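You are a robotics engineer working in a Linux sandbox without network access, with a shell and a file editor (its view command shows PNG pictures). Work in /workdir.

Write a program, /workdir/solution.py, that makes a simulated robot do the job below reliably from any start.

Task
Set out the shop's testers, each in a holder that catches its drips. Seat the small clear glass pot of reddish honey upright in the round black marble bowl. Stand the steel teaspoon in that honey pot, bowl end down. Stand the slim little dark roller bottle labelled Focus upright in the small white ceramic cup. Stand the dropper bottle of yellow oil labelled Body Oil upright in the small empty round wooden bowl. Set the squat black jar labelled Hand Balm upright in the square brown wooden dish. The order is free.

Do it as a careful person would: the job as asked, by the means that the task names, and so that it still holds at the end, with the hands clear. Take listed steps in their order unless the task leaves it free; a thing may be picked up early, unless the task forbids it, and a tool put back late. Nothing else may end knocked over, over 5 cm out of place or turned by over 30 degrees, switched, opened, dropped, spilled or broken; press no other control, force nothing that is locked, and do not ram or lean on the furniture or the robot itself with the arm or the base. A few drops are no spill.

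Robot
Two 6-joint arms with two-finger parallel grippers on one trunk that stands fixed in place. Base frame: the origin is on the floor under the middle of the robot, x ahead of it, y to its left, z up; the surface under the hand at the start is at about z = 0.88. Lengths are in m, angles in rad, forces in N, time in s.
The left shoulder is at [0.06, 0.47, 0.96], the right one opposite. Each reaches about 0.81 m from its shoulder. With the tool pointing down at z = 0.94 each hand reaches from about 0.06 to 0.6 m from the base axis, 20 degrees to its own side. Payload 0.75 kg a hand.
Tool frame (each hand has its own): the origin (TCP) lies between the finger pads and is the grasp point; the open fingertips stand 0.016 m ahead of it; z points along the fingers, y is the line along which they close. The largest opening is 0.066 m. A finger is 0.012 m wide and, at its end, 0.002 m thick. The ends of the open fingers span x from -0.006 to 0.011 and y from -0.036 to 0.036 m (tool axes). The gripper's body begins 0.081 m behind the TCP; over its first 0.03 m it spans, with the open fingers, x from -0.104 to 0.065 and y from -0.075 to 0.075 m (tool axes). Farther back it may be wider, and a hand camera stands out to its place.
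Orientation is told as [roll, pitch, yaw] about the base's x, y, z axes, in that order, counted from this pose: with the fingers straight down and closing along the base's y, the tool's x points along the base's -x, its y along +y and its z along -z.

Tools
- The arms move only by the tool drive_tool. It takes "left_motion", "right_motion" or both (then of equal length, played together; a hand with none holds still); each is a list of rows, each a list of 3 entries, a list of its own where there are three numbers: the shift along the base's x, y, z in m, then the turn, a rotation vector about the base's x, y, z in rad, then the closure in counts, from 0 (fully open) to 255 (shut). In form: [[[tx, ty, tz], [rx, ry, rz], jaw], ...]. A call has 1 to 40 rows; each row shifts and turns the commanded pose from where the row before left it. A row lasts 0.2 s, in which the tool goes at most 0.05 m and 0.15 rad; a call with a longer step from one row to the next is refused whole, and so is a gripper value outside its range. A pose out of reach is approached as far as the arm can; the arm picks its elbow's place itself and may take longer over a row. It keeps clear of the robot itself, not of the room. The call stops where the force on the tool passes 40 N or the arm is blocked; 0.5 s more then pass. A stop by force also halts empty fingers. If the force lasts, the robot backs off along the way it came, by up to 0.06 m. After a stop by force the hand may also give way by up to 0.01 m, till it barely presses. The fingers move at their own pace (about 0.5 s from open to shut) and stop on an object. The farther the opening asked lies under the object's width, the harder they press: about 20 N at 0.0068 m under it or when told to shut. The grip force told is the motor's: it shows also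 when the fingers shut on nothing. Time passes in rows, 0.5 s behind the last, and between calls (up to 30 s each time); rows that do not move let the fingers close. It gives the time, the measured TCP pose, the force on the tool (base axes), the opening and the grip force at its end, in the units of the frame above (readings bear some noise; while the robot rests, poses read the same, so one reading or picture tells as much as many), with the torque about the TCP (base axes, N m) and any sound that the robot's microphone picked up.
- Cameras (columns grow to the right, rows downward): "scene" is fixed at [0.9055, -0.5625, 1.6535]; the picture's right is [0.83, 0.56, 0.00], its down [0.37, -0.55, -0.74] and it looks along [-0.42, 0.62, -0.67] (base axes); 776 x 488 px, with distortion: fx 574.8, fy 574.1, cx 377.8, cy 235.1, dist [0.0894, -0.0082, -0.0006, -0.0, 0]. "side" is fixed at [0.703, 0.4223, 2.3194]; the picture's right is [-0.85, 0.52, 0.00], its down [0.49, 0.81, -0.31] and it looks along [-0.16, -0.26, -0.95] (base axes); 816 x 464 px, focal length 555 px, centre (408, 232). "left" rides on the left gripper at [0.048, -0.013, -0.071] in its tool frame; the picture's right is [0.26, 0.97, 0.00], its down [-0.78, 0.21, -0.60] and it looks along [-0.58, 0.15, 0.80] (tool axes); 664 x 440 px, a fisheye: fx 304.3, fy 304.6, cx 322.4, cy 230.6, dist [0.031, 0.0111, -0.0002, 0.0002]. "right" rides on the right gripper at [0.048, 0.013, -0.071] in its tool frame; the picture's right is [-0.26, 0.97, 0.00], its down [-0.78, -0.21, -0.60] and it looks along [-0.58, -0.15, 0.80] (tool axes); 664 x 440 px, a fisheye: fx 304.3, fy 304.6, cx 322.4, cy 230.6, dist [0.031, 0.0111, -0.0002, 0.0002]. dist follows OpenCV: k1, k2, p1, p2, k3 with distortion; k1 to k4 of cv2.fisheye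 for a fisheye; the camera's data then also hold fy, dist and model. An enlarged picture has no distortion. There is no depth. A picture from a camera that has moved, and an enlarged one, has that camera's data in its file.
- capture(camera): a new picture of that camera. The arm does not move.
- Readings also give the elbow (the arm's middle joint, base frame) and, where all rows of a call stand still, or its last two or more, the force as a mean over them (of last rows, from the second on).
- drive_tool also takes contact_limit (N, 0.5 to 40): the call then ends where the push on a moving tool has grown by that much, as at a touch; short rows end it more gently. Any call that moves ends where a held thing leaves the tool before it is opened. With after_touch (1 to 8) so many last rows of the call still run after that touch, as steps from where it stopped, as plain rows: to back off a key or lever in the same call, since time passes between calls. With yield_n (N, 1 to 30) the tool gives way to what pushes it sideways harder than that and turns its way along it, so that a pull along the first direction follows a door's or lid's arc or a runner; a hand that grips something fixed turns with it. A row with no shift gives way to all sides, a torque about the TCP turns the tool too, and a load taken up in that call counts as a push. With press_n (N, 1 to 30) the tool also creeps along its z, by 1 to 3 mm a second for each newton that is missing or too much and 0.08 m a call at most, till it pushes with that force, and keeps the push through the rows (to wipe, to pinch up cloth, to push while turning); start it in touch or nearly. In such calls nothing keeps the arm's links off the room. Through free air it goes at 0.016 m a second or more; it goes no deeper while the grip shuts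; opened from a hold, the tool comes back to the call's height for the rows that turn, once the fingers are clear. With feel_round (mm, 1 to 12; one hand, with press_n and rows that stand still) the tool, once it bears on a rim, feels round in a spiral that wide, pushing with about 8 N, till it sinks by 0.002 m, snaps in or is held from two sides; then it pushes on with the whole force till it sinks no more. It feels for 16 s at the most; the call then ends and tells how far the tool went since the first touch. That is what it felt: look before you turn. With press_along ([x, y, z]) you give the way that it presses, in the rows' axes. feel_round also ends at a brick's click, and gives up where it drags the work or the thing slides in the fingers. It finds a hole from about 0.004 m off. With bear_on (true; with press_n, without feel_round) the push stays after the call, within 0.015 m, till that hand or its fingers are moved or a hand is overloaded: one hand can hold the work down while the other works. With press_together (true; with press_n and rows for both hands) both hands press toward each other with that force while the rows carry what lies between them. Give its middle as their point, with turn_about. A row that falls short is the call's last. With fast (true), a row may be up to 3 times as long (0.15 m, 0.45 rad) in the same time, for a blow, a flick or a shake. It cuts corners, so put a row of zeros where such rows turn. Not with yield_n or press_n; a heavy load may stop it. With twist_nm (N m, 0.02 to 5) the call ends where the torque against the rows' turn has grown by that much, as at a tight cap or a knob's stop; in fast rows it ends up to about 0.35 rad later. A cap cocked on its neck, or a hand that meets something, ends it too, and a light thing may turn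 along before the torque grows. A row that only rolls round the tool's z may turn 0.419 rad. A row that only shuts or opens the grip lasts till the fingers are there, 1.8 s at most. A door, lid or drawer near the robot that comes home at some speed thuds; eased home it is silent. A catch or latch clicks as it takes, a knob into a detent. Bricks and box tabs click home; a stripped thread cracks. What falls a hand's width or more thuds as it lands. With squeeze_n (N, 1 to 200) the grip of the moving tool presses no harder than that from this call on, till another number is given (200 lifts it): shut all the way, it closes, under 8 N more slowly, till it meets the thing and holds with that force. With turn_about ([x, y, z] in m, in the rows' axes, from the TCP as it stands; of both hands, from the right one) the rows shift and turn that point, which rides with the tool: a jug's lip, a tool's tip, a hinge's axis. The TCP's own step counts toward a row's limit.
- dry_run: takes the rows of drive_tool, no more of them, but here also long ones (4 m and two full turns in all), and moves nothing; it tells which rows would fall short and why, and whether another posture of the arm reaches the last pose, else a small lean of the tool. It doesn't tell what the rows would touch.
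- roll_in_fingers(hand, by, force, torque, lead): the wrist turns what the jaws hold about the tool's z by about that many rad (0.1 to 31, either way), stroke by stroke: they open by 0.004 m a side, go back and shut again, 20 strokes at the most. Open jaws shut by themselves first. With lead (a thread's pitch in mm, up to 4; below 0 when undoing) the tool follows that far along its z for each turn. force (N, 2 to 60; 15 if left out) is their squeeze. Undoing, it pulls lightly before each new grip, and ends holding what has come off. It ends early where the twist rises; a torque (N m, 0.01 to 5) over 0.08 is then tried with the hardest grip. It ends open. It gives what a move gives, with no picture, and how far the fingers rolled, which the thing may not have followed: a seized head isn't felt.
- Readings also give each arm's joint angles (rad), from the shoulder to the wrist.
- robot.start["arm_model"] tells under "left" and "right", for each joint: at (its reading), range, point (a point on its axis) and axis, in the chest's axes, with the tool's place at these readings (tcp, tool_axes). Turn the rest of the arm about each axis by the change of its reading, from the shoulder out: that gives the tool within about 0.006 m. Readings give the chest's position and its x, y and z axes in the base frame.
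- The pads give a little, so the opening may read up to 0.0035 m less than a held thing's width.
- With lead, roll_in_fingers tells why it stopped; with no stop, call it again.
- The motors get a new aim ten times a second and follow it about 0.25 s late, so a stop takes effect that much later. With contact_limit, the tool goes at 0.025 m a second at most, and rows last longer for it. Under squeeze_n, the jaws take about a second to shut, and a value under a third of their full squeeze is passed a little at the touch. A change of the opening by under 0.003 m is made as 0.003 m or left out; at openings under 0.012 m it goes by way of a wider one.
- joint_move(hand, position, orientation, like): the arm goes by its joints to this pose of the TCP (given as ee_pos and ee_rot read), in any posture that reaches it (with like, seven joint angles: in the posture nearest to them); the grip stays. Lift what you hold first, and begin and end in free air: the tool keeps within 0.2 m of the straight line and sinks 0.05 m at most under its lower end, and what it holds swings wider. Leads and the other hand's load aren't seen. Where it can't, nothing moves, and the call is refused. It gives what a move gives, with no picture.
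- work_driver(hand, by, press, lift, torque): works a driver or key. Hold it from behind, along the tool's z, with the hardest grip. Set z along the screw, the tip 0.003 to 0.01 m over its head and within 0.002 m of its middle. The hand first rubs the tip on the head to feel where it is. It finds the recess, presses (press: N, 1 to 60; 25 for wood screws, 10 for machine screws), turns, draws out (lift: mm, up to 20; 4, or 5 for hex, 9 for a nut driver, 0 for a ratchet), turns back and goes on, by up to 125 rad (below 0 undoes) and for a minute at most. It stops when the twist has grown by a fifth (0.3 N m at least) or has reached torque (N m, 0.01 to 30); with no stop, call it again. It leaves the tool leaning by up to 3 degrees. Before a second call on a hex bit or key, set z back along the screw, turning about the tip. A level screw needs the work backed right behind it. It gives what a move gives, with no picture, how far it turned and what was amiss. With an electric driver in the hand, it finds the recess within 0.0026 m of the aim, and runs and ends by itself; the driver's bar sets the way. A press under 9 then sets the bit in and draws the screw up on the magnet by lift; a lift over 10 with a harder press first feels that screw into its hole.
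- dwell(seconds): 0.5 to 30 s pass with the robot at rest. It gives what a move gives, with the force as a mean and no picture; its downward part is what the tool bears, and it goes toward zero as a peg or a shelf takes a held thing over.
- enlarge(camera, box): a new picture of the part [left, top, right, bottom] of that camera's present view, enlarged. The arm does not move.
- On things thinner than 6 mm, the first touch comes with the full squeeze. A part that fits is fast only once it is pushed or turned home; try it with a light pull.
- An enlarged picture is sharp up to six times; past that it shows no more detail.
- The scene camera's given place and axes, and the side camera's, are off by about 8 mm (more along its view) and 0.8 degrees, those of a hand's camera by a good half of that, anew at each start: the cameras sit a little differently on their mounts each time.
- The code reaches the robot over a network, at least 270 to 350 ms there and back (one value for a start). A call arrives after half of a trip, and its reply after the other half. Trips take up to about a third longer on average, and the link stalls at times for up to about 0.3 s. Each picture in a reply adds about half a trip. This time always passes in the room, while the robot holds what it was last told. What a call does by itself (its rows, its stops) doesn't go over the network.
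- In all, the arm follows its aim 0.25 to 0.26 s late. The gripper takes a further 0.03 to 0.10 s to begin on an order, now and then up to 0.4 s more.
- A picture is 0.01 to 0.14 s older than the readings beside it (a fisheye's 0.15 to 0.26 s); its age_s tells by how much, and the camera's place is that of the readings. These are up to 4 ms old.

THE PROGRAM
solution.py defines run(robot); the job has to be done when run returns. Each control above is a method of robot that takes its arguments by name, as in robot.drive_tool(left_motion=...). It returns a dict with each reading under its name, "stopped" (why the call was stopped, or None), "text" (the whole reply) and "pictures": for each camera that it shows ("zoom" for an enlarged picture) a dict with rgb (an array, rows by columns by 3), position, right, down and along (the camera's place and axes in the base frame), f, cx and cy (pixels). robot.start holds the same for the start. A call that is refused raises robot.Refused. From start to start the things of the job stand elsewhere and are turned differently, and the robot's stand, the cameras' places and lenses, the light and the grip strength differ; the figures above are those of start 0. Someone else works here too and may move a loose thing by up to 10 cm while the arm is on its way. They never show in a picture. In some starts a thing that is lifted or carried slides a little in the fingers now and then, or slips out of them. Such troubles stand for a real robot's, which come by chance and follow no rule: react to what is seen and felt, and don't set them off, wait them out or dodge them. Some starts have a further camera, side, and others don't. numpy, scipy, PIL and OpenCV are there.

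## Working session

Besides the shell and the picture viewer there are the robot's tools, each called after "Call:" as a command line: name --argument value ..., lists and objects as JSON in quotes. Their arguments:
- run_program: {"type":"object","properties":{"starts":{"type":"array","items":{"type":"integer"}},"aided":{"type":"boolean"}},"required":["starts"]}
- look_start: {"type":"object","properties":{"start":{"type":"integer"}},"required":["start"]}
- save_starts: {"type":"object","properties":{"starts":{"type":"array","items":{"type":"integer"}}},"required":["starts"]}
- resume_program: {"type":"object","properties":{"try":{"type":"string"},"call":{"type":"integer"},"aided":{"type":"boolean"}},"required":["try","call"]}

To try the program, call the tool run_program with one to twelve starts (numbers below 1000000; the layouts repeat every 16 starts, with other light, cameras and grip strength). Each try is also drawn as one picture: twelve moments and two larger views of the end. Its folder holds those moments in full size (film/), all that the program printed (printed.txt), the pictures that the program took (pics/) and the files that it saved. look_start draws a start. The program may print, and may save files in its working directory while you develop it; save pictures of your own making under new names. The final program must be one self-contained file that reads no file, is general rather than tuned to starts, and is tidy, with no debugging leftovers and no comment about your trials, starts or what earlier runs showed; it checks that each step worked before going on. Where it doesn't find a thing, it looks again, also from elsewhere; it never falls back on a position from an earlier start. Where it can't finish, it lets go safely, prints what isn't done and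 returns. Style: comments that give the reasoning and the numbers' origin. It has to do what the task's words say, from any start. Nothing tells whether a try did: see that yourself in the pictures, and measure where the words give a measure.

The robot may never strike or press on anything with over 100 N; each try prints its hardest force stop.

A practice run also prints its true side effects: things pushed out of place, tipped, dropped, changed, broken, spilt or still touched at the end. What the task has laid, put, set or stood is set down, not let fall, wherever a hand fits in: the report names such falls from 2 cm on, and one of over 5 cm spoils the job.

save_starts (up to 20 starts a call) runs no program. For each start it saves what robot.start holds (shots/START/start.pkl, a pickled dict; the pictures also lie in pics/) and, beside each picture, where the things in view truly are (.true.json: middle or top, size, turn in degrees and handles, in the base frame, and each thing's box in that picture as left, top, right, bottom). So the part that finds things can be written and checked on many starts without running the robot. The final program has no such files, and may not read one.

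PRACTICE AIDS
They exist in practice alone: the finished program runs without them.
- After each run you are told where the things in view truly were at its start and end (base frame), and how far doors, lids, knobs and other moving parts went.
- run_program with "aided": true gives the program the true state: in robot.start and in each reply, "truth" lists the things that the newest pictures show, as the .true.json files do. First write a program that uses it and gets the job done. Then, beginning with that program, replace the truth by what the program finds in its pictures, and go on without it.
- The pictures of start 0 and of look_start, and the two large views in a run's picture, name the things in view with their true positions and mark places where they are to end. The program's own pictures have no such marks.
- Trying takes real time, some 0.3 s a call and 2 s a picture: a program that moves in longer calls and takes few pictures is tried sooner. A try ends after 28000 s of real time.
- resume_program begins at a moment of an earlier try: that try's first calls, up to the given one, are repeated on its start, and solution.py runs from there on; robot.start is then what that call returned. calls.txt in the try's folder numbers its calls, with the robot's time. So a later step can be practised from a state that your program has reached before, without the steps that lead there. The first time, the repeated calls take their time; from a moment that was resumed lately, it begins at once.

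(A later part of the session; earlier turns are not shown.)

```bash
cd /workdir; python sm.py 008
```

```text
008_start11 True shots 10  mar104 cup116 woo89 dis68 pot61 jar103 dro89 rol121 spo108
  36 pot r 60.0 q67 q62 q64 q67 sink 0.1 Fpot[0.71, 0.26]
  106 jar r 44.8 q107 q92 q87 q88 sink 0.9 Fjar[1.17]
  178 rol r 18.0 q102 q85 q86 q70 sink -0.6 Frol[0.93]
  245 dro l 40.0 q78 q87 q93 q92 sink 0.8 Fdro[1.0]
  323 spo r 6.4 q80 q50(@377 o6.4 s4 r-3) q51 q45 q41 q44 sink -2.9 Fspo[0.27, 0.57]
  max err [4. 3. 6.] trim fails 0 max trim 1.9
008_start12 True shots 10  mar97 cup124 woo74 dis62 pot61 jar105 dro82 rol116 spo109
  36 pot l 60.9 q61 q62 q63 q69 sink -0.0 Fpot[0.7, 0.32]
  102 jar r 44.9 q91 q86 q81 q79 sink -0.3 Fjar[1.22]
  178 rol r [202 moved spoon 0.62] !!202 something has been moved
  212 dro l 40.1 q82 q77 q84 q77 sink 0.2 Fdro[1.04]
  285 rol r 17.3 q92 q76 q82 q62 sink 0.8 Frol[0.95]
  358 spo r 6.6 q76 q31(@407 o6.6 s5 r-0) q32 q37 q30 sink -2.0 Fspo[0.2, 0.54]
  max err [2. 4. 7.] trim fails 5 max trim 4.1
008_start14 True shots 10  mar109 cup121 woo82 dis61 pot63 jar42 dro80 rol106 spo101
  36 pot l !!44 the honey pot is not to be seen Fpot[0.0]LOOSE Fpot[0.0]LOOSE
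  76 jar N !!76 there is no way to take the Hand Balm jar Fpot[0.0]LOOSE Fpot[0.0]LOOSE
  104 rol r 18.2 q97 q91 q83 q70 [158 moved jar 0.48] !!158 this grip cannot set the Focus roller down q68 q91 [169 moved jar 0.98] sink -0.2 Fpot[0.71]LOOSE Frol[0.05, 1.12, 0.08]LOOSE
  195 dro l 40.0 q88 q92 q100 q90 sink 0.4 Fdro[1.06]
  267 pot l 58.2 q67 q63 q62 q68 sink 1.6 Fpot[0.76, 0.14]
  337 jar r 45.1 q69 q80 q85 sink 0.9 Fjar[1.13]
  409 rol r 18.2 q93 q100 q88 q74 sink -0.8 Frol[0.89]
  476 spo r 6.7 q100 q47 q42 q47 q42 q44 sink -7.6 Fspo[0.21, 0.62]
  max err [6. 9. 9.] trim fails 0 max trim 2.7
008_start15 True shots 10  mar96 cup124 woo73 dis63 pot60 jar94 dro84 rol115 spo111
  36 pot r 57.4 q61 q64 q59 q62 sink -0.1 Fpot[0.7, 0.16]
  104 jar r 45.1 q99 q78 q91 q88 sink 0.2 Fjar[0.19, 0.14]LOOSE Fdis[0.0]LOOSE Fjar[0.0, 0.0]LOOSE Fdis[0.03]LOOSE Fjar[0.03, 0.17]LOOSE
  212 rol r 18.1 q111 q96 q78 q67 sink 0.8 Frol[0.99]
  284 dro l 40.2 q73 q85 q90 q81 sink 0.2 Fdro[0.99] !!364 the Hand Balm jar is not to be seen Fdis[0.0]LOOSE Fjar[0.0, 0.0]LOOSE Fdis[0.09]LOOSE Fjar[0.0, 0.34]LOOSE !!398 the Hand Balm jar is not to be seen Fdis[0.0]LOOSE Fjar[0.0, 0.0]LOOSE Fdis[0.07]LOOSE Fjar[0.0, 0.35]LOOSE !!428 the Hand Balm jar is not to be seen Fdis[0.0]LOOSE Fjar[0.0, 0.0]LOOSE Fdis[0.08]LOOSE Fjar[0.0, 0.34]LOOSE !!458 the Hand Balm jar is not to be seen Fdis[0.0]LOOSE Fjar[0.0, 0.0]LOOSE Fdis[0.08]LOOSE Fjar[0.0, 0.35]LOOSE
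  488 spo r 6.2 !!530 the right hand was stopped: stopped in row 4 (right hand): the held thing left the tool; t Fdis[0.0]LOOSE Fspo[1.2, 0.41]LOOSE Fdis[0.07]LOOSE
  565 spo r 6.2 q58 q31(@613 o6.2 s7 r0) q33(@619 o6.2 s6 r-0) q41 q22 sink -1.7 Fspo[0.21, 0.53] Fdis[0.0]LOOSE Fdis[0.07]LOOSE
  max err [ 8. 14. 12.] trim fails 5 max trim 3.7
008_start16 True shots 10  mar94 cup119 woo74 dis68 pot55 jar106 dro80 rol113 spo114
  36 pot l 57.9 q62 !!78 the left hand was stopped: stopped in row 5 (left hand): the held thing left the tool; the [89 moved spoon 0.70] Fpot[0.16, 0.5]LOOSE
  91 jar r [119 moved spoon 0.48] !!119 something has been moved [129 moved spoon 0.70]
  129 rol r 17.8 q72 q60 q61 q51 sink 1.9 Frol[0.94]
  202 dro l 40.3 q72 q80 q88 q97 sink 0.4 [278 moved spoon 0.60] Fdro[0.98]
  278 pot l [286 moved spoon 0.40] !!286 something has been moved [296 moved spoon 0.71]
  296 jar r [326 moved spoon 0.49] !!326 something has been moved [336 moved spoon 0.71]
  336 pot l 60.1 q56 q60 q65 q59 sink 1.6 Fpot[0.68, 0.29]
  401 jar r [439 moved spoon 0.55] !!439 something has been moved [449 moved spoon 0.72]
  449 jar r [475 moved spoon 0.51] !!475 something has been moved [485 moved spoon 0.71]
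  485 jar r [518 moved spoon 0.55] !!518 something has been moved [528 moved spoon 0.70]
  528 spo r 5.9 q39(@568 o5.9 s22 r-6) !!568 the teaspoon has slid in the fingers q41 q43 sink -11.6 Fspo[0.72, 0.29]LOOSE
  608 spo r 6.2 q45(@650 o6.2 s16 r-10) q7(@657 o6.2 s16 r0) q7 q6 q7 q-10 sink 4.3 Fspo[0.23, 0.28]LOOSE Fspo[0.32, 0.31]LOOSE Fspo[0.2, 0.23]LOOSE !!732 the teaspoon is not to be seen Fspo[0.29, 0.32]LOOSE Fspo[0.22, 0.23]LOOSE !!762 the teaspoon is not to be seen Fspo[0.29, 0.34]LOOSE Fspo[0.21, 0.24]LOOSE !!792 the teaspoon is not to be seen Fspo[0.33, 0.31]LOOSE Fspo[0.22, 0.24]LOOSE
  max err [ 8. 16. 13.] trim fails 2 max trim 2.4
008_start17 True shots 10  mar91 cup119 woo67 dis66 pot55 jar101 dro80 rol117 spo113
  36 pot l 61.2 q69 q67 q64 q61 sink 1.3 Fpot[0.67, 0.13]
  104 jar r 44.8 q68 q85 q78 q76 sink 0.3 Fjar[1.09]
  185 rol r 18.2 q108 q91 q81 q71 sink 0.9 Frol[1.05]
  255 dro l 39.0 q71 q88 q97 q100 sink 1.1 Fdro[1.03]
  332 spo l 6.7 q72 q38(@381 o6.7 s5 r2) q25 q39 q23 sink -4.9 Fspo[0.23, 0.48]
  max err [3. 5. 9.] trim fails 0 max trim 1.8
```

View /workdir/runs/008_start15/film.png

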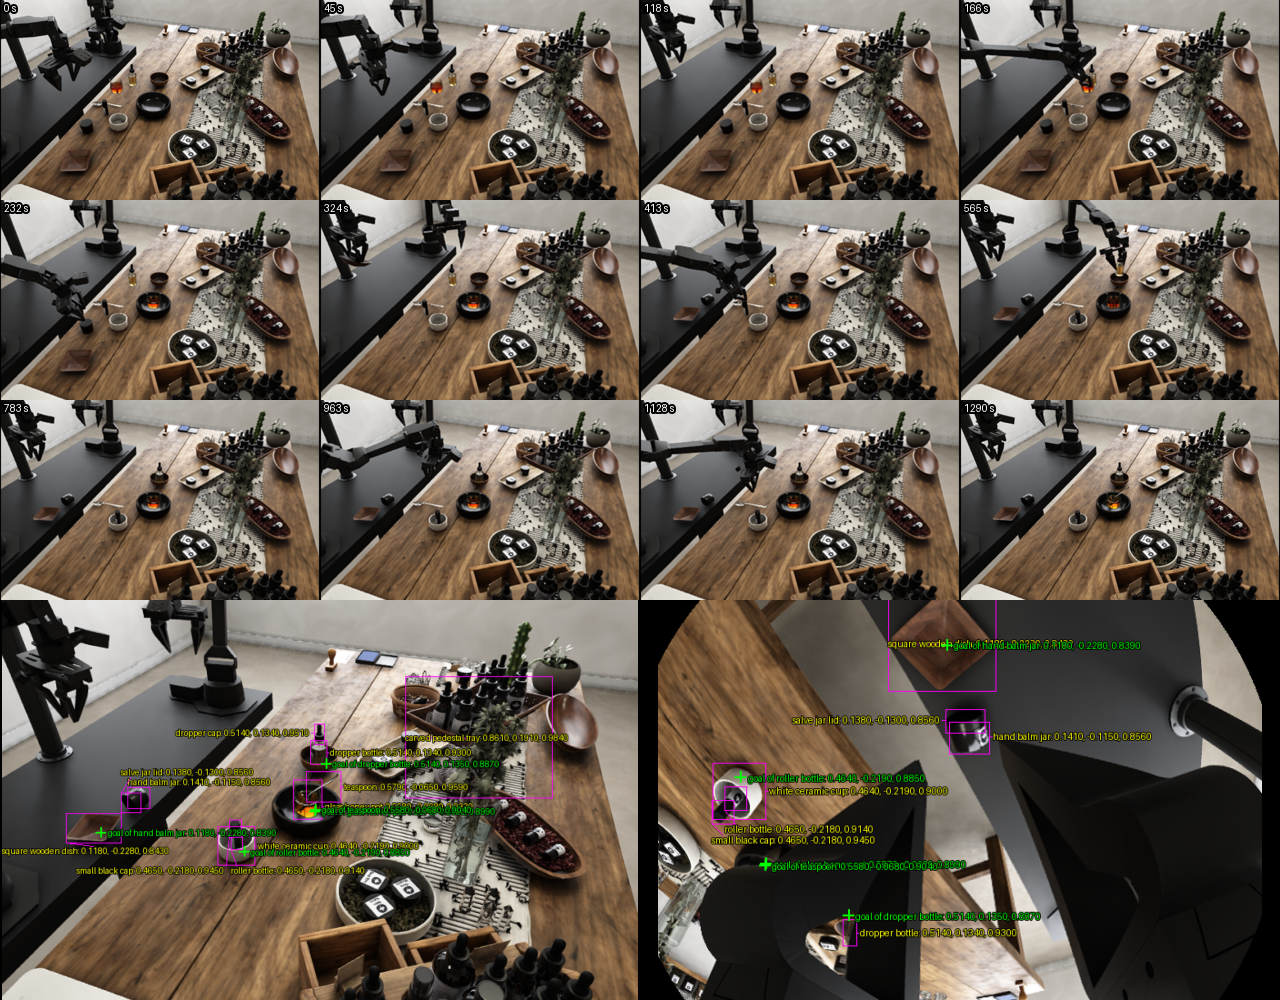

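```bash
cd /workdir && wc -l src/*.py && cat src/j_job.py
```

```text
  117 src/a_head.py
  140 src/b_arm.py
  108 src/c_view.py
  206 src/d_grain.py
   22 src/dev.py
  146 src/e_shapes.py
  193 src/f_find.py
  200 src/g_plan.py
  192 src/h_rig.py
   96 src/i_stock.py
  240 src/j_job.py
 1660 total
# ---------------------------------------------------------------------------------------------
# The job
# ---------------------------------------------------------------------------------------------

CRUISING_Z = TABLE_Z + 0.145              # over the tallest tester standing in its holder
DESCENT = 30 * MM                         # the most that a hand sinks between two looks
SHUT = 2 * MM                             # the opening under which the jaws are empty
TRIES = 5                                 # for each tester


class Job:
    def __init__(self, robot):
        self.rig = Rig(robot)
        self.stock = Stock()
        self.tries = dict.fromkeys(ERRANDS, 0)
        self.held = None                      # the thing in the hand
        self.arm = None                       # the arm that holds it
        self.grip = None                      # its pose in the tool frame
        self.origin = None                    # its pose before it was lifted

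    # ----- getting about and looking

    def travel(self, arm, goal):
        """Takes the empty hand to an aim, over everything on the table."""
        hand = np.vstack([filled(part) for part in hand_parts(FULL_OPENING)])
        _, way = route(arm, arm.aim, goal, self.stock.known(), 25 * MM, hand)
        self.rig.follow(arm, way, 30 * MM)

    def park(self, arms):
        for arm in arms:
            aim = own_aim(arm, PARKING_AIM)
            if np.linalg.norm(aim[:3] - arm.aim[:3]) > 40 * MM:
                self.travel(arm, aim)

    def close_views(self, thing):
        return self.rig.zooms(thing.frame[:3, 3] + block((-80, 80), (-80, 80), (0, 130)))

    def survey(self, hand_views=()):
        """Looks at everything with the arms out of the way, and searches for what is missing."""
        self.park(self.rig.arms)
        tiles = [view for name in self.rig.fixed for view in self.rig.tiles(name)]
        views = [*tiles, *hand_views]
        self.stock.update(views, self.stock.known())
        for thing in self.stock.lost():
            close = self.close_views(self.stock.holder(thing)) if thing.handled else []
            self.stock.find(thing, views + close, tiles)
        if self.stock.lost():
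            # The hands look from elsewhere, high enough to clear the spoon standing in the pot.
            views = tiles + [self.rig.placed(*shot) for shot in self.rig.overflight(30 * MM)]
            for thing in self.stock.lost():
                self.stock.find(thing, views, views, np.inf)

    def watch(self, arm, *wanted):
        """Measures the hand, its load and the wanted things; tells whether any has been moved."""
        around = block((-110, 110), (-110, 110), (0, 60))
        places = np.vstack([thing.frame[:3, 3] + around for thing in self.stock.known()])
        views = [self.rig.hand_view(arm), *self.rig.zooms(places)]
        if self.held:
            self.check_grip(views)
        return self.stock.update(views, wanted, self.held)

    def check_grip(self, views):
        thing, tool = self.held, self.arm.tool
        if self.arm.opening < SHUT:
            raise Trouble(f"the {thing.shape.title} has slipped out")
        old = self.grip
        thing.frame = tool @ self.grip
        # Behind the pot's glass and honey, the spoon's outline cannot be trusted.
        pot = self.stock.things["pot"]
        if thing.name != "spoon" or gap(thing.points, pillars([pot])) > 0:
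            thing.frame = self.stock.finder(thing, views).fit_held(thing.frame, tool)
            self.grip = inverse(tool) @ thing.frame
        note("in hand", thing.name, self.arm.opening, self.stock.finder(thing, views).quality(thing.frame), apply(self.grip, ERRANDS[thing.name].pinch) - apply(old, ERRANDS[thing.name].pinch), Rotation.from_matrix(self.grip[:3, :3] @ old[:3, :3].T).as_rotvec()[1], thing.frame)

    def planner(self, thing):
        for needed in (thing, self.stock.holder(thing)):
            if needed.lost:
                raise Trouble(f"the {needed.shape.title} is not to be seen")
        return Planner(thing, self.stock.things)

    # ----- the steps of an errand

    def approach(self, arm, thing, aim):
        """Lowers the open fingers round a thing, making sure on the way that nothing has moved."""
        self.rig.set_jaws(arm, ERRANDS[thing.name].opening)
        lowest = thing.top + 30 * MM
        heights = np.linspace(lowest, max(lowest, CRUISING_Z), 12)
        start = max([z for z in heights if arm.slack(at_height(aim, z)) > LEAST_SLACK] + [lowest])
        self.travel(arm, at_height(aim, start))
        for height in [*np.linspace(start, aim[2], int((start - aim[2]) / DESCENT) + 2)[1:], None]:
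            if self.watch(arm, thing):
                raise Trouble("something has been moved")
            aim = np.r_[self.planner(thing).pinch_place(), aim[3:]]
            aside = np.linalg.norm((aim - arm.aim)[:2])
            if aside > (4 if height else 2) * MM:
                self.rig.glide(arm, at_height(aim, arm.aim[2]))
            if height:
                self.rig.glide(arm, at_height(aim, height))

    def grasp(self, arm, thing):
        errand = ERRANDS[thing.name]
        # The jaws close slowly, so that the first finger to touch does not knock the thing over.
        self.rig.set_jaws(arm, max(errand.width - 10 * MM, 0), 4 * MM)
        self.rig.set_jaws(arm, 0)
        note("gripped", thing.name, arm.opening)
        thing.handled = True
        if not max(errand.width - 6 * MM, SHUT) < arm.opening < errand.width + 3 * MM:
            self.release(arm, thing)
            raise Trouble(f"the fingers have missed the {thing.shape.title}")
        self.held, self.arm, self.grip = thing, arm, inverse(arm.tool) @ thing.frame
        self.grip[1, 3] -= apply(self.grip, errand.pinch)[1]          # the jaws centre it
        self.origin, thing.seated = arm.tool @ self.grip, False

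    def lift(self, arm, thing):
        """Lifts the thing just off the table; if it slides, one try is spent on a better grip."""
        pinch = apply(self.grip, ERRANDS[thing.name].pinch)
        self.rig.glide(arm, raised(arm.aim, SLIDE + MOVING_GAP), 20 * MM, np.inf)
        self.watch(arm)
        slide = np.linalg.norm(apply(self.grip, ERRANDS[thing.name].pinch) - pinch)
        if slide > 8 * MM and self.tries[thing.name] == 1:
            raise Trouble(f"the {thing.shape.title} has slid in the fingers")

    def carry(self, arm, thing):
        """Takes the thing to 10 mm over its holder's floor; returns the aim to set it down at."""
        moved, stance = True, None
        for _ in range(20):
            planner = self.planner(thing)
            if moved or planner.set_down_cost(arm, self.grip, *stance) == np.inf:
                cost, *stance = planner.set_down(arm, self.grip)
                if cost == np.inf:
                    raise Trouble(f"this grip cannot set the {thing.shape.title} down")
            aim = planner.set_down_aim(self.grip, *stance)
            error = arm.aim - aim
            aside = max(np.linalg.norm(error[:2]), 70 * MM * np.abs(error[3:]).max())
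            if aside > 20 * MM:
                shortfall, way = planner.carrying_route(arm, arm.aim, aim, self.grip)
                if shortfall > LEAST_SLACK:
                    raise Trouble(f"there is no way to carry the {thing.shape.title}")
                self.rig.follow(arm, way, 20 * MM)
            elif aside > 4 * MM or error[2] > 14 * MM:
                if aside > 4 * MM:
                    self.rig.glide(arm, raised(aim, max(error[2], 10 * MM)))
                # No push makes up for a shortfall here: the thing may have slid onto the floor.
                self.rig.glide(arm, raised(aim, max(error[2] - DESCENT, 10 * MM)), tolerance=np.inf)
            else:
                return aim
            moved = self.watch(arm, planner.holder)
        raise Trouble(f"the {thing.shape.title} does not come to rest over its holder")

    def set_down(self, arm, thing, aim):
        self.rig.touch_down(arm, aim)
        if arm.opening < SHUT:
            raise Trouble(f"the {thing.shape.title} has slipped out")
        thing.frame = arm.tool @ self.grip
        self.release(arm, thing)

    def release(self, arm, thing):
        """Opens the jaws slowly and takes them straight up off the thing."""
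        self.rig.set_jaws(arm, ERRANDS[thing.name].opening, 4 * MM)
        self.held, thing.lost = None, True
        self.rig.glide(arm, at_height(arm.aim, thing.top + 15 * MM), tolerance=4 * MM)

    def run_errand(self, thing):
        cost, arm, aim = self.planner(thing).best(self.rig.arms)
        note("plan", thing.name, cost, arm and arm.side, aim)
        if cost == np.inf:
            raise Trouble(f"there is no way to take the {thing.shape.title}")
        self.park(other for other in self.rig.arms if other is not arm)
        self.approach(arm, thing, aim)
        self.grasp(arm, thing)
        self.lift(arm, thing)
        self.set_down(arm, thing, self.carry(arm, thing))
        views = [self.rig.hand_view(arm), *self.close_views(self.stock.holder(thing))]
        self.stock.update(views, [self.stock.holder(thing)])
        self.stock.find(thing, views, views)

    def put_back(self):
        """Empties the hand after a trouble: what it still holds is set down on the table."""
        thing, arm, origin = self.held, self.arm, self.origin
        self.rig.set_jaws(arm, 0)
        if arm.opening < SHUT:
            # It lies somewhere under the hand, which keeps clear of it on leaving.
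            thing.frame = pose(place=[*arm.aim[:2], TABLE_Z])
            self.held, thing.lost = None, True
            return
        self.watch(arm)
        # Should the way back fail too, the thing is next set down where the hand is.
        self.origin = None
        aim = raised(arm.aim, TABLE_Z - thing.points[:, 2].min())
        if origin is not None:
            planner = Planner(thing, self.stock.things)
            aim = planner.spare_aim(arm, origin, self.grip)
            if np.linalg.norm((aim - arm.aim)[:2]) > 10 * MM:
                self.rig.follow(arm, planner.carrying_route(arm, arm.aim, aim, self.grip)[1], 20 * MM)
                self.watch(arm)
                aim = planner.spare_aim(arm, origin, self.grip)
            self.rig.glide(arm, at_height(aim, min(arm.aim[2], aim[2] + 10 * MM)))
        self.set_down(arm, thing, aim)

    # ----- the whole

    def next_errand(self):
        """The open errand that has failed least.  The spoon, which stands tall, comes last."""
        names = [name for name in ERRANDS if self.tries[name] < TRIES and not self.stock.is_set(name)]
        return min(names, key=lambda name: (name == "spoon", self.tries[name]), default=None)

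    def work(self):
        self.survey(self.rig.calibrate())
        sure = True
        for _ in range(len(ERRANDS) * (TRIES + 1)):
            try:
                if self.held:
                    self.put_back()
                if not sure:
                    self.survey()
                name = self.next_errand()
                if name is None:
                    return
                self.tries[name] += 1
                sure = False
                self.run_errand(self.stock.things[name])
                # The last errand, like one that has failed, is followed by a look at everything.
                sure = self.stock.is_set(name) and self.next_errand() is not None
            except Trouble as trouble:
                print(f"Looking again: {trouble}.")
                note("trouble", str(trouble))


def run(robot):
    job = Job(robot)
    try:
        job.work()
    except Trouble as trouble:
        print(f"Giving up: {trouble}.")
    undone = [name for name in ERRANDS if not job.stock.is_set(name)]
    for name in undone:
        print(f"Not done: the {SHAPES[name].title} is not seen standing in the "
              f"{SHAPES[ERRANDS[name].holder].title}.")
    if not undone:
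        print("All five testers stand in their holders.")
```

```bash
cd /workdir && cat src/i_stock.py src/g_plan.py
```

```text
# ---------------------------------------------------------------------------------------------
# Keeping track of the things
# ---------------------------------------------------------------------------------------------

# Levels of a match's quality: an empty place gives under GONE and a likeness under FOUND.  A thing
# that has shifted by part of its width may still give nearly CLEAR at its old place.
GONE, FOUND, CLEAR = 0.2, 0.35, 0.8
NEAR = 0.13                               # someone may move a thing by up to 0.1 m


class Stock:
    def __init__(self):
        self.things = {name: Thing(name) for name in SHAPES}

    def known(self, but=None):
        return [t for t in self.things.values() if t.frame is not None and t is not but]

    def lost(self):
        return [thing for thing in self.things.values() if thing.lost]

    def holder(self, thing):
        return self.things[ERRANDS[thing.name].holder]

    def finder(self, thing, views):
        return Finder(thing.shape, views, self.known(thing))

    def is_set(self, name):
        """Whether a tester is seen in its holder: the spoon leaning, the others upright."""
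        thing = self.things[name]
        return thing.seated and not thing.lost and (name == "spoon" or ERRANDS[name].upright(thing))

    def places(self, thing, radius):
        """The cells within a radius of a thing's last known place, but not inside a vessel."""
        vessels = pillars(t for t in self.known(thing) if t.shape.floor and not t.lost)
        cells = CELLS.reshape(-1, 3)
        allowed = side_gaps(cells, vessels).min(1, initial=1) > -15 * MM
        if thing.frame is not None:
            allowed &= np.linalg.norm(cells[:, :2] - thing.frame[:2, 3], axis=1) < radius
        return allowed.reshape(CELLS.shape[:2])

    def move(self, thing, frame):
        """Gives a thing that has been moved its new pose; what stands in it goes along."""
        shift = pose(place=frame[:3, 3] - thing.frame[:3, 3])
        thing.frame = frame
        for name, errand in ERRANDS.items():
            if errand.holder == thing.name and self.things[name].seated:
                self.move(self.things[name], shift @ self.things[name].frame)

    def update(self, views, wanted, held=None):
        """Measures the wanted things again; tells whether any thing at rest has been moved."""
        moved = False
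        note("look", [(v.picture, v.camera, [s.points for s in v.robot]) for v in views], {t.name: t.frame for t in self.known()})
        for thing in self.known(held):
            finder = self.finder(thing, views)
            if thing.lost or finder.share_seen(thing.frame) < 0.5:
                note("follow", thing.name, finder.share_seen(thing.frame))
                continue
            frame = finder.fit_resting(thing.frame, 6 * MM)
            quality = finder.quality(frame)
            note("follow", thing.name + "*" * (thing in wanted), finder.share_seen(thing.frame), quality, frame[:3, 3] - thing.frame[:3, 3])
            if quality < (FOUND if thing.seated else CLEAR):
                merit, elsewhere = finder.search(views, [np.eye(4)], self.places(thing, NEAR))
                if merit > max(FOUND, quality + 0.1):
                    note("searched", thing.name, merit, elsewhere)
                    self.move(thing, elsewhere)
                    thing.seated, moved = False, True
                    continue
            if thing in wanted:
                thing.lost = quality < GONE
                thing.frame = frame if quality > FOUND else thing.frame
        return moved

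    def find(self, thing, views, rough_views, radius=NEAR):
        """Searches for a thing; one that has been handled may lie, or be in its holder."""
        finder = self.finder(thing, views)
        note("look", [(v.picture, v.camera, [s.points for s in v.robot]) for v in views], {t.name: t.frame for t in self.known()})
        holder = self.holder(thing) if thing.handled else None
        rests, found = [np.eye(4)], [(FOUND, None, False)]
        if holder and thing.name != "spoon":
            rests.append(thing.shape.lying)
            frame = finder.fit_resting(pose(place=holder.floor_middle), 16 * MM)
            found.append((finder.quality(frame), frame, True))
        if max(found, key=first)[0] < CLEAR:
            found.append((*finder.search(rough_views, rests, self.places(thing, radius)), False))
            if holder and holder.shape.mouth.any():
                # Steel behind glass shows faintly.  An upright bottle, seen from one side, is much
                # like one that leans that way.
                quality, frame = finder.search_leaning(holder, ERRANDS[thing.name])
                found.append((quality + (0.15 if thing.name == "spoon" else -0.1), frame, True))
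        _, frame, seated = max(found, key=first)
        note("find", thing.name, [round(float(entry[0]), 2) for entry in found[1:]], seated, frame)
        thing.lost = frame is None
        if not thing.lost:
            thing.frame, thing.seated = frame, seated


# ---------------------------------------------------------------------------------------------
# Planning
# ---------------------------------------------------------------------------------------------

class Errand:
    """Where a tester goes and how it is held (mm, in the thing's own axes)."""

    def __init__(self, holder, pinch, width, opening, foot=(0, 0, 0), up=(0, 0, 1)):
        self.holder = holder
        self.pinch = np.array(pinch) * MM
        self.width = width * MM
        self.opening = opening * MM           # of the jaws, to take it and to let it go
        self.foot = np.array(foot) * MM
        self.up = np.array(up)

    def upright(self, thing):
        return thing.frame[2, :3] @ self.up > np.cos(15 * DEG)


# Bottles are held by the body, not the cap, above their centre of mass and so high that the
# fingertips stay about level with the holder's rim.  The spoon's grip leaves 88 mm of it to
# reach down the pot, which is 62 mm deep.
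ERRANDS = {
    "pot": Errand("marble", (0, 0, 38), 60, 66),
    "jar": Errand("dish", (0, 0, 19), 46, 66),
    "roller": Errand("cup", (0, 0, 35), 20, 42),
    "dropper": Errand("wooden", (0, 0, 40), 41, 66),
    "spoon": Errand("pot", (-18, 0, 6.5), 7, 28, foot=(71, 0, 9), up=(-1, 0, 0)),
}
LEAST_GAP = 4 * MM                        # between hand and things: four times the usual error
MOVING_GAP = 14 * MM                      # the soft joints stray by half of this on the move
SLIDE = 21 * MM                           # a held thing may suddenly hang lower by 15 to 20 mm
LEAST_SLACK = 3 * DEG
SPOON_LEANS = np.array([10, 17, 24]) * DEG            # short of resting on the pot's lip


def filled(corners, cell=8 * MM):
    """Points on all lines between a convex piece's corners, one to a cell."""
    shares = np.linspace(0, 1, 17)[:, None, None, None]
    points = np.vstack([corners, (corners + shares * (corners[:, None] - corners)).reshape(-1, 3)])
    return points[np.unique(np.round(points / cell), axis=0, return_index=True)[1]]


def pillars(things):
    """Each part of the things as an upright cylinder: x, y, radius and top."""
    rows = []
    for thing in things:
        for points in [points for _, points in thing.shape.parts] + thing.shape.rims:
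            points = apply(thing.frame, points)
            middle = (points[:, :2].min(0) + points[:, :2].max(0)) / 2
            rows.append([*middle, np.linalg.norm(points[:, :2] - middle, axis=1).max(),
                         points[:, 2].max()])
    return np.reshape(rows, (-1, 4))


def side_gaps(points, obstacles):
    return np.hypot(points[:, :1] - obstacles[:, 0], points[:, 1:2] - obstacles[:, 1]) - obstacles[:, 2]


def gap(points, obstacles):
    return np.maximum(side_gaps(points, obstacles), points[:, 2:] - obstacles[:, 3]).min(initial=1)


def route(arm, start, goal, things, margin, hand, load=np.empty((0, 3))):
    """Aims from over the start to over the goal that keep hand and load (tool frame) clear.

    High up the arm reaches less far, so a way that is out of reach is bowed toward the shoulder.
    Returns by how much the best way falls short, 0 if the arm can follow it, and that way.
    """
    obstacles, ways = pillars(things), []
    enough = min(LEAST_SLACK / 2, arm.slack(start) - DEG)
    for bow in (0, 0.04, 0.08, 0.14):
        way = np.linspace(start, goal, 21)
        way[:, :2] += (bow * np.sin(np.linspace(0, np.pi, len(way)))[:, None]
                       * unit(arm.shoulder[:2] - way[:, :2]))
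        heights = []
        for aim in way:
            tool = tool_pose(at_height(aim, 0))
            points = np.vstack([apply(tool, hand), apply(tool, load) - SLIDE * Z])
            tops = np.where(side_gaps(points, obstacles) < margin, obstacles[:, 3], TABLE_Z)
            heights.append((tops.max(1, initial=TABLE_Z) - points[:, 2]).max() + margin)
        # It rises a step early, sinks a step late and does not dip in between.
        heights = maximum_filter1d(np.maximum(heights, way[:, 2]), 3)
        way[:, 2] = np.minimum(np.maximum.accumulate(heights),
                               np.maximum.accumulate(heights[::-1])[::-1])
        ways.append((sum(max(enough - arm.slack(aim), 0) for aim in way), way))
        if ways[-1][0] == 0:
            break
    return min(ways, key=first)


class Planner:
    """Chooses arm, yaw and tilt for one errand; costs are infinite for what cannot be done."""

    def __init__(self, thing, things):
        self.thing = thing
        self.errand = ERRANDS[thing.name]
        self.holder = things[self.errand.holder]
        self.others = [t for t in things.values() if t is not thing and t.frame is not None]
        parts = [filled(part) for part in hand_parts(self.errand.opening)]
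        self.fingers, self.body = np.vstack(parts[:2]), np.vstack(parts[2:])
        self.hand = np.vstack(parts)
        self.outer = filled(thing.shape.points[::3])
        self.around = pillars(self.others)
        self.beside_holder = pillars(t for t in self.others if t is not self.holder)

    def cost(self, arm, aim, rise, for_fingers):
        """Cost of working at an aim and of going straight up and down over it by `rise`."""
        slack = min(arm.slack(aim), arm.slack(raised(aim, rise)))
        if slack < LEAST_SLACK:
            return np.inf
        fingers, body = (apply(tool_pose(aim), points) for points in (self.fingers, self.body))
        room = min(gap(fingers, for_fingers), gap(body, self.around), body[:, 2].min() - TABLE_Z)
        if room < LEAST_GAP:
            return np.inf
        # Facing straight out from the shoulder, the waist stands still and the jaws keep their line.
        askew = abs(np.sin(aim[3] - arm.bearing(aim))) + abs(aim[3] - arm.bearing(aim)) / 4
        reach = np.linalg.norm(aim[:2] - arm.shoulder[:2])
        return (4 * ramp(room, 25 * MM, LEAST_GAP)**2 + 3 * ramp(slack, 15 * DEG, LEAST_SLACK)**2
                + askew + 3 * reach)

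    def pinch_place(self):
        return apply(self.thing.frame, self.errand.pinch)

    def picks(self, arm, tilt):
        """Aims that take the thing: from any side if it stands, else across its length."""
        place, up = self.pinch_place(), self.thing.frame[:3, :3] @ self.errand.up
        if self.errand.upright(self.thing):
            offsets = np.arange(-90, 91, 10) * DEG
        else:
            offsets = wrap(np.arctan2(up[1], up[0]) + np.array([0, np.pi]) - arm.bearing(place))
        return [np.r_[place, arm.bearing(place) + offset, tilt] for offset in offsets]

    def set_down_aim(self, grip, yaw, lean):
        """The aim at which a thing, held at the pose `grip` in the tool, stands on the floor."""
        up = grip[:3, :3] @ self.errand.up
        tilt = np.arctan2(-up[0], -up[2])
        lean = np.copysign(lean, tilt)
        # A leaning thing has its middle, not its foot, over the floor's middle.
        foot = self.holder.floor_middle - 30 * MM * np.tan(lean) * turn_z(yaw)[:, 0]
        aim = np.array([0, 0, 0, yaw, tilt - lean])
        aim[:3] = foot - apply(tool_pose(aim) @ grip, self.errand.foot)
        return aim

    def set_down_cost(self, arm, grip, yaw, lean):
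        aim = self.set_down_aim(grip, yaw, lean)
        top = apply(tool_pose(aim) @ grip, self.thing.shape.points)[:, 2].max()
        depth = self.holder.shape.height - self.holder.shape.floor
        rise = max(depth + SLIDE, top - aim[2]) + MOVING_GAP
        return self.cost(arm, aim, rise, self.beside_holder)

    def set_down(self, arm, grip):
        """Cost, yaw and lean of the best way to put down a thing held at `grip`."""
        yaws = arm.bearing(self.holder.frame[:3, 3]) + np.arange(-165, 166, 15) * DEG
        return min((self.set_down_cost(arm, grip, yaw, lean), yaw, lean) for yaw in yaws
                   for lean in (SPOON_LEANS if self.thing.name == "spoon" else [0]))

    def carrying_route(self, arm, start, goal, grip):
        return route(arm, start, goal, self.others, MOVING_GAP, self.hand, apply(grip, self.outer))

    def carrying_cost(self, arm, start):
        grip = inverse(tool_pose(start)) @ self.thing.frame
        cost, yaw, lean = self.set_down(arm, grip)
        if cost == np.inf:
            return cost
        shortfall, way = self.carrying_route(arm, start, self.set_down_aim(grip, yaw, lean), grip)
        # A low way is the safer one.
        return np.inf if shortfall else cost + 15 * (way[:, 2].max() - start[2])

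    def best(self, arms):
        """Cost, arm and picking aim of the best way to run the errand."""
        options = [(np.inf, None, None)]
        standing = self.errand.upright(self.thing)
        # The fingers may come close to the holder of a thing that is taken out of it again.
        for_fingers = self.beside_holder if self.thing.seated else self.around
        rise = self.thing.top + 40 * MM - self.pinch_place()[2]
        for arm in arms:
            for tilt in np.arange(10, 56, 5) * DEG if standing else np.arange(-35, 46, 5) * DEG:
                picks = [(self.cost(arm, aim, rise, for_fingers), aim)
                         for aim in self.picks(arm, tilt)]
                for cost, aim in sorted(picks, key=first)[:2]:
                    if cost < np.inf:
                        # At 30 degrees the hand hides least of a standing thing.
                        cost += self.carrying_cost(arm, aim) + 2 * standing * abs(tilt - 30 * DEG)
                        options.append((cost, arm, aim))
        return min(options, key=first)

    def spare_aim(self, arm, frame, grip):
        """The aim that gives the held thing this pose on the table, or the nearest free one."""
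        aim = arm.aim_of(frame @ inverse(grip))
        points = apply(tool_pose(aim), np.vstack([self.hand, apply(grip, self.outer)]))
        steps = np.arange(-8, 9) * 15 * MM
        for shift in sorted(grid(steps, steps, [0]), key=np.linalg.norm):
            spare = np.r_[aim[:3] + shift, aim[3:]]
            if (gap(points + shift, self.around) > LEAST_GAP / 2 and arm.slack(spare) > 0
                    and spare[0] > min(aim[0], WORK_AREA[0] + 40 * MM) - MM):
                return spare
        return aim
```

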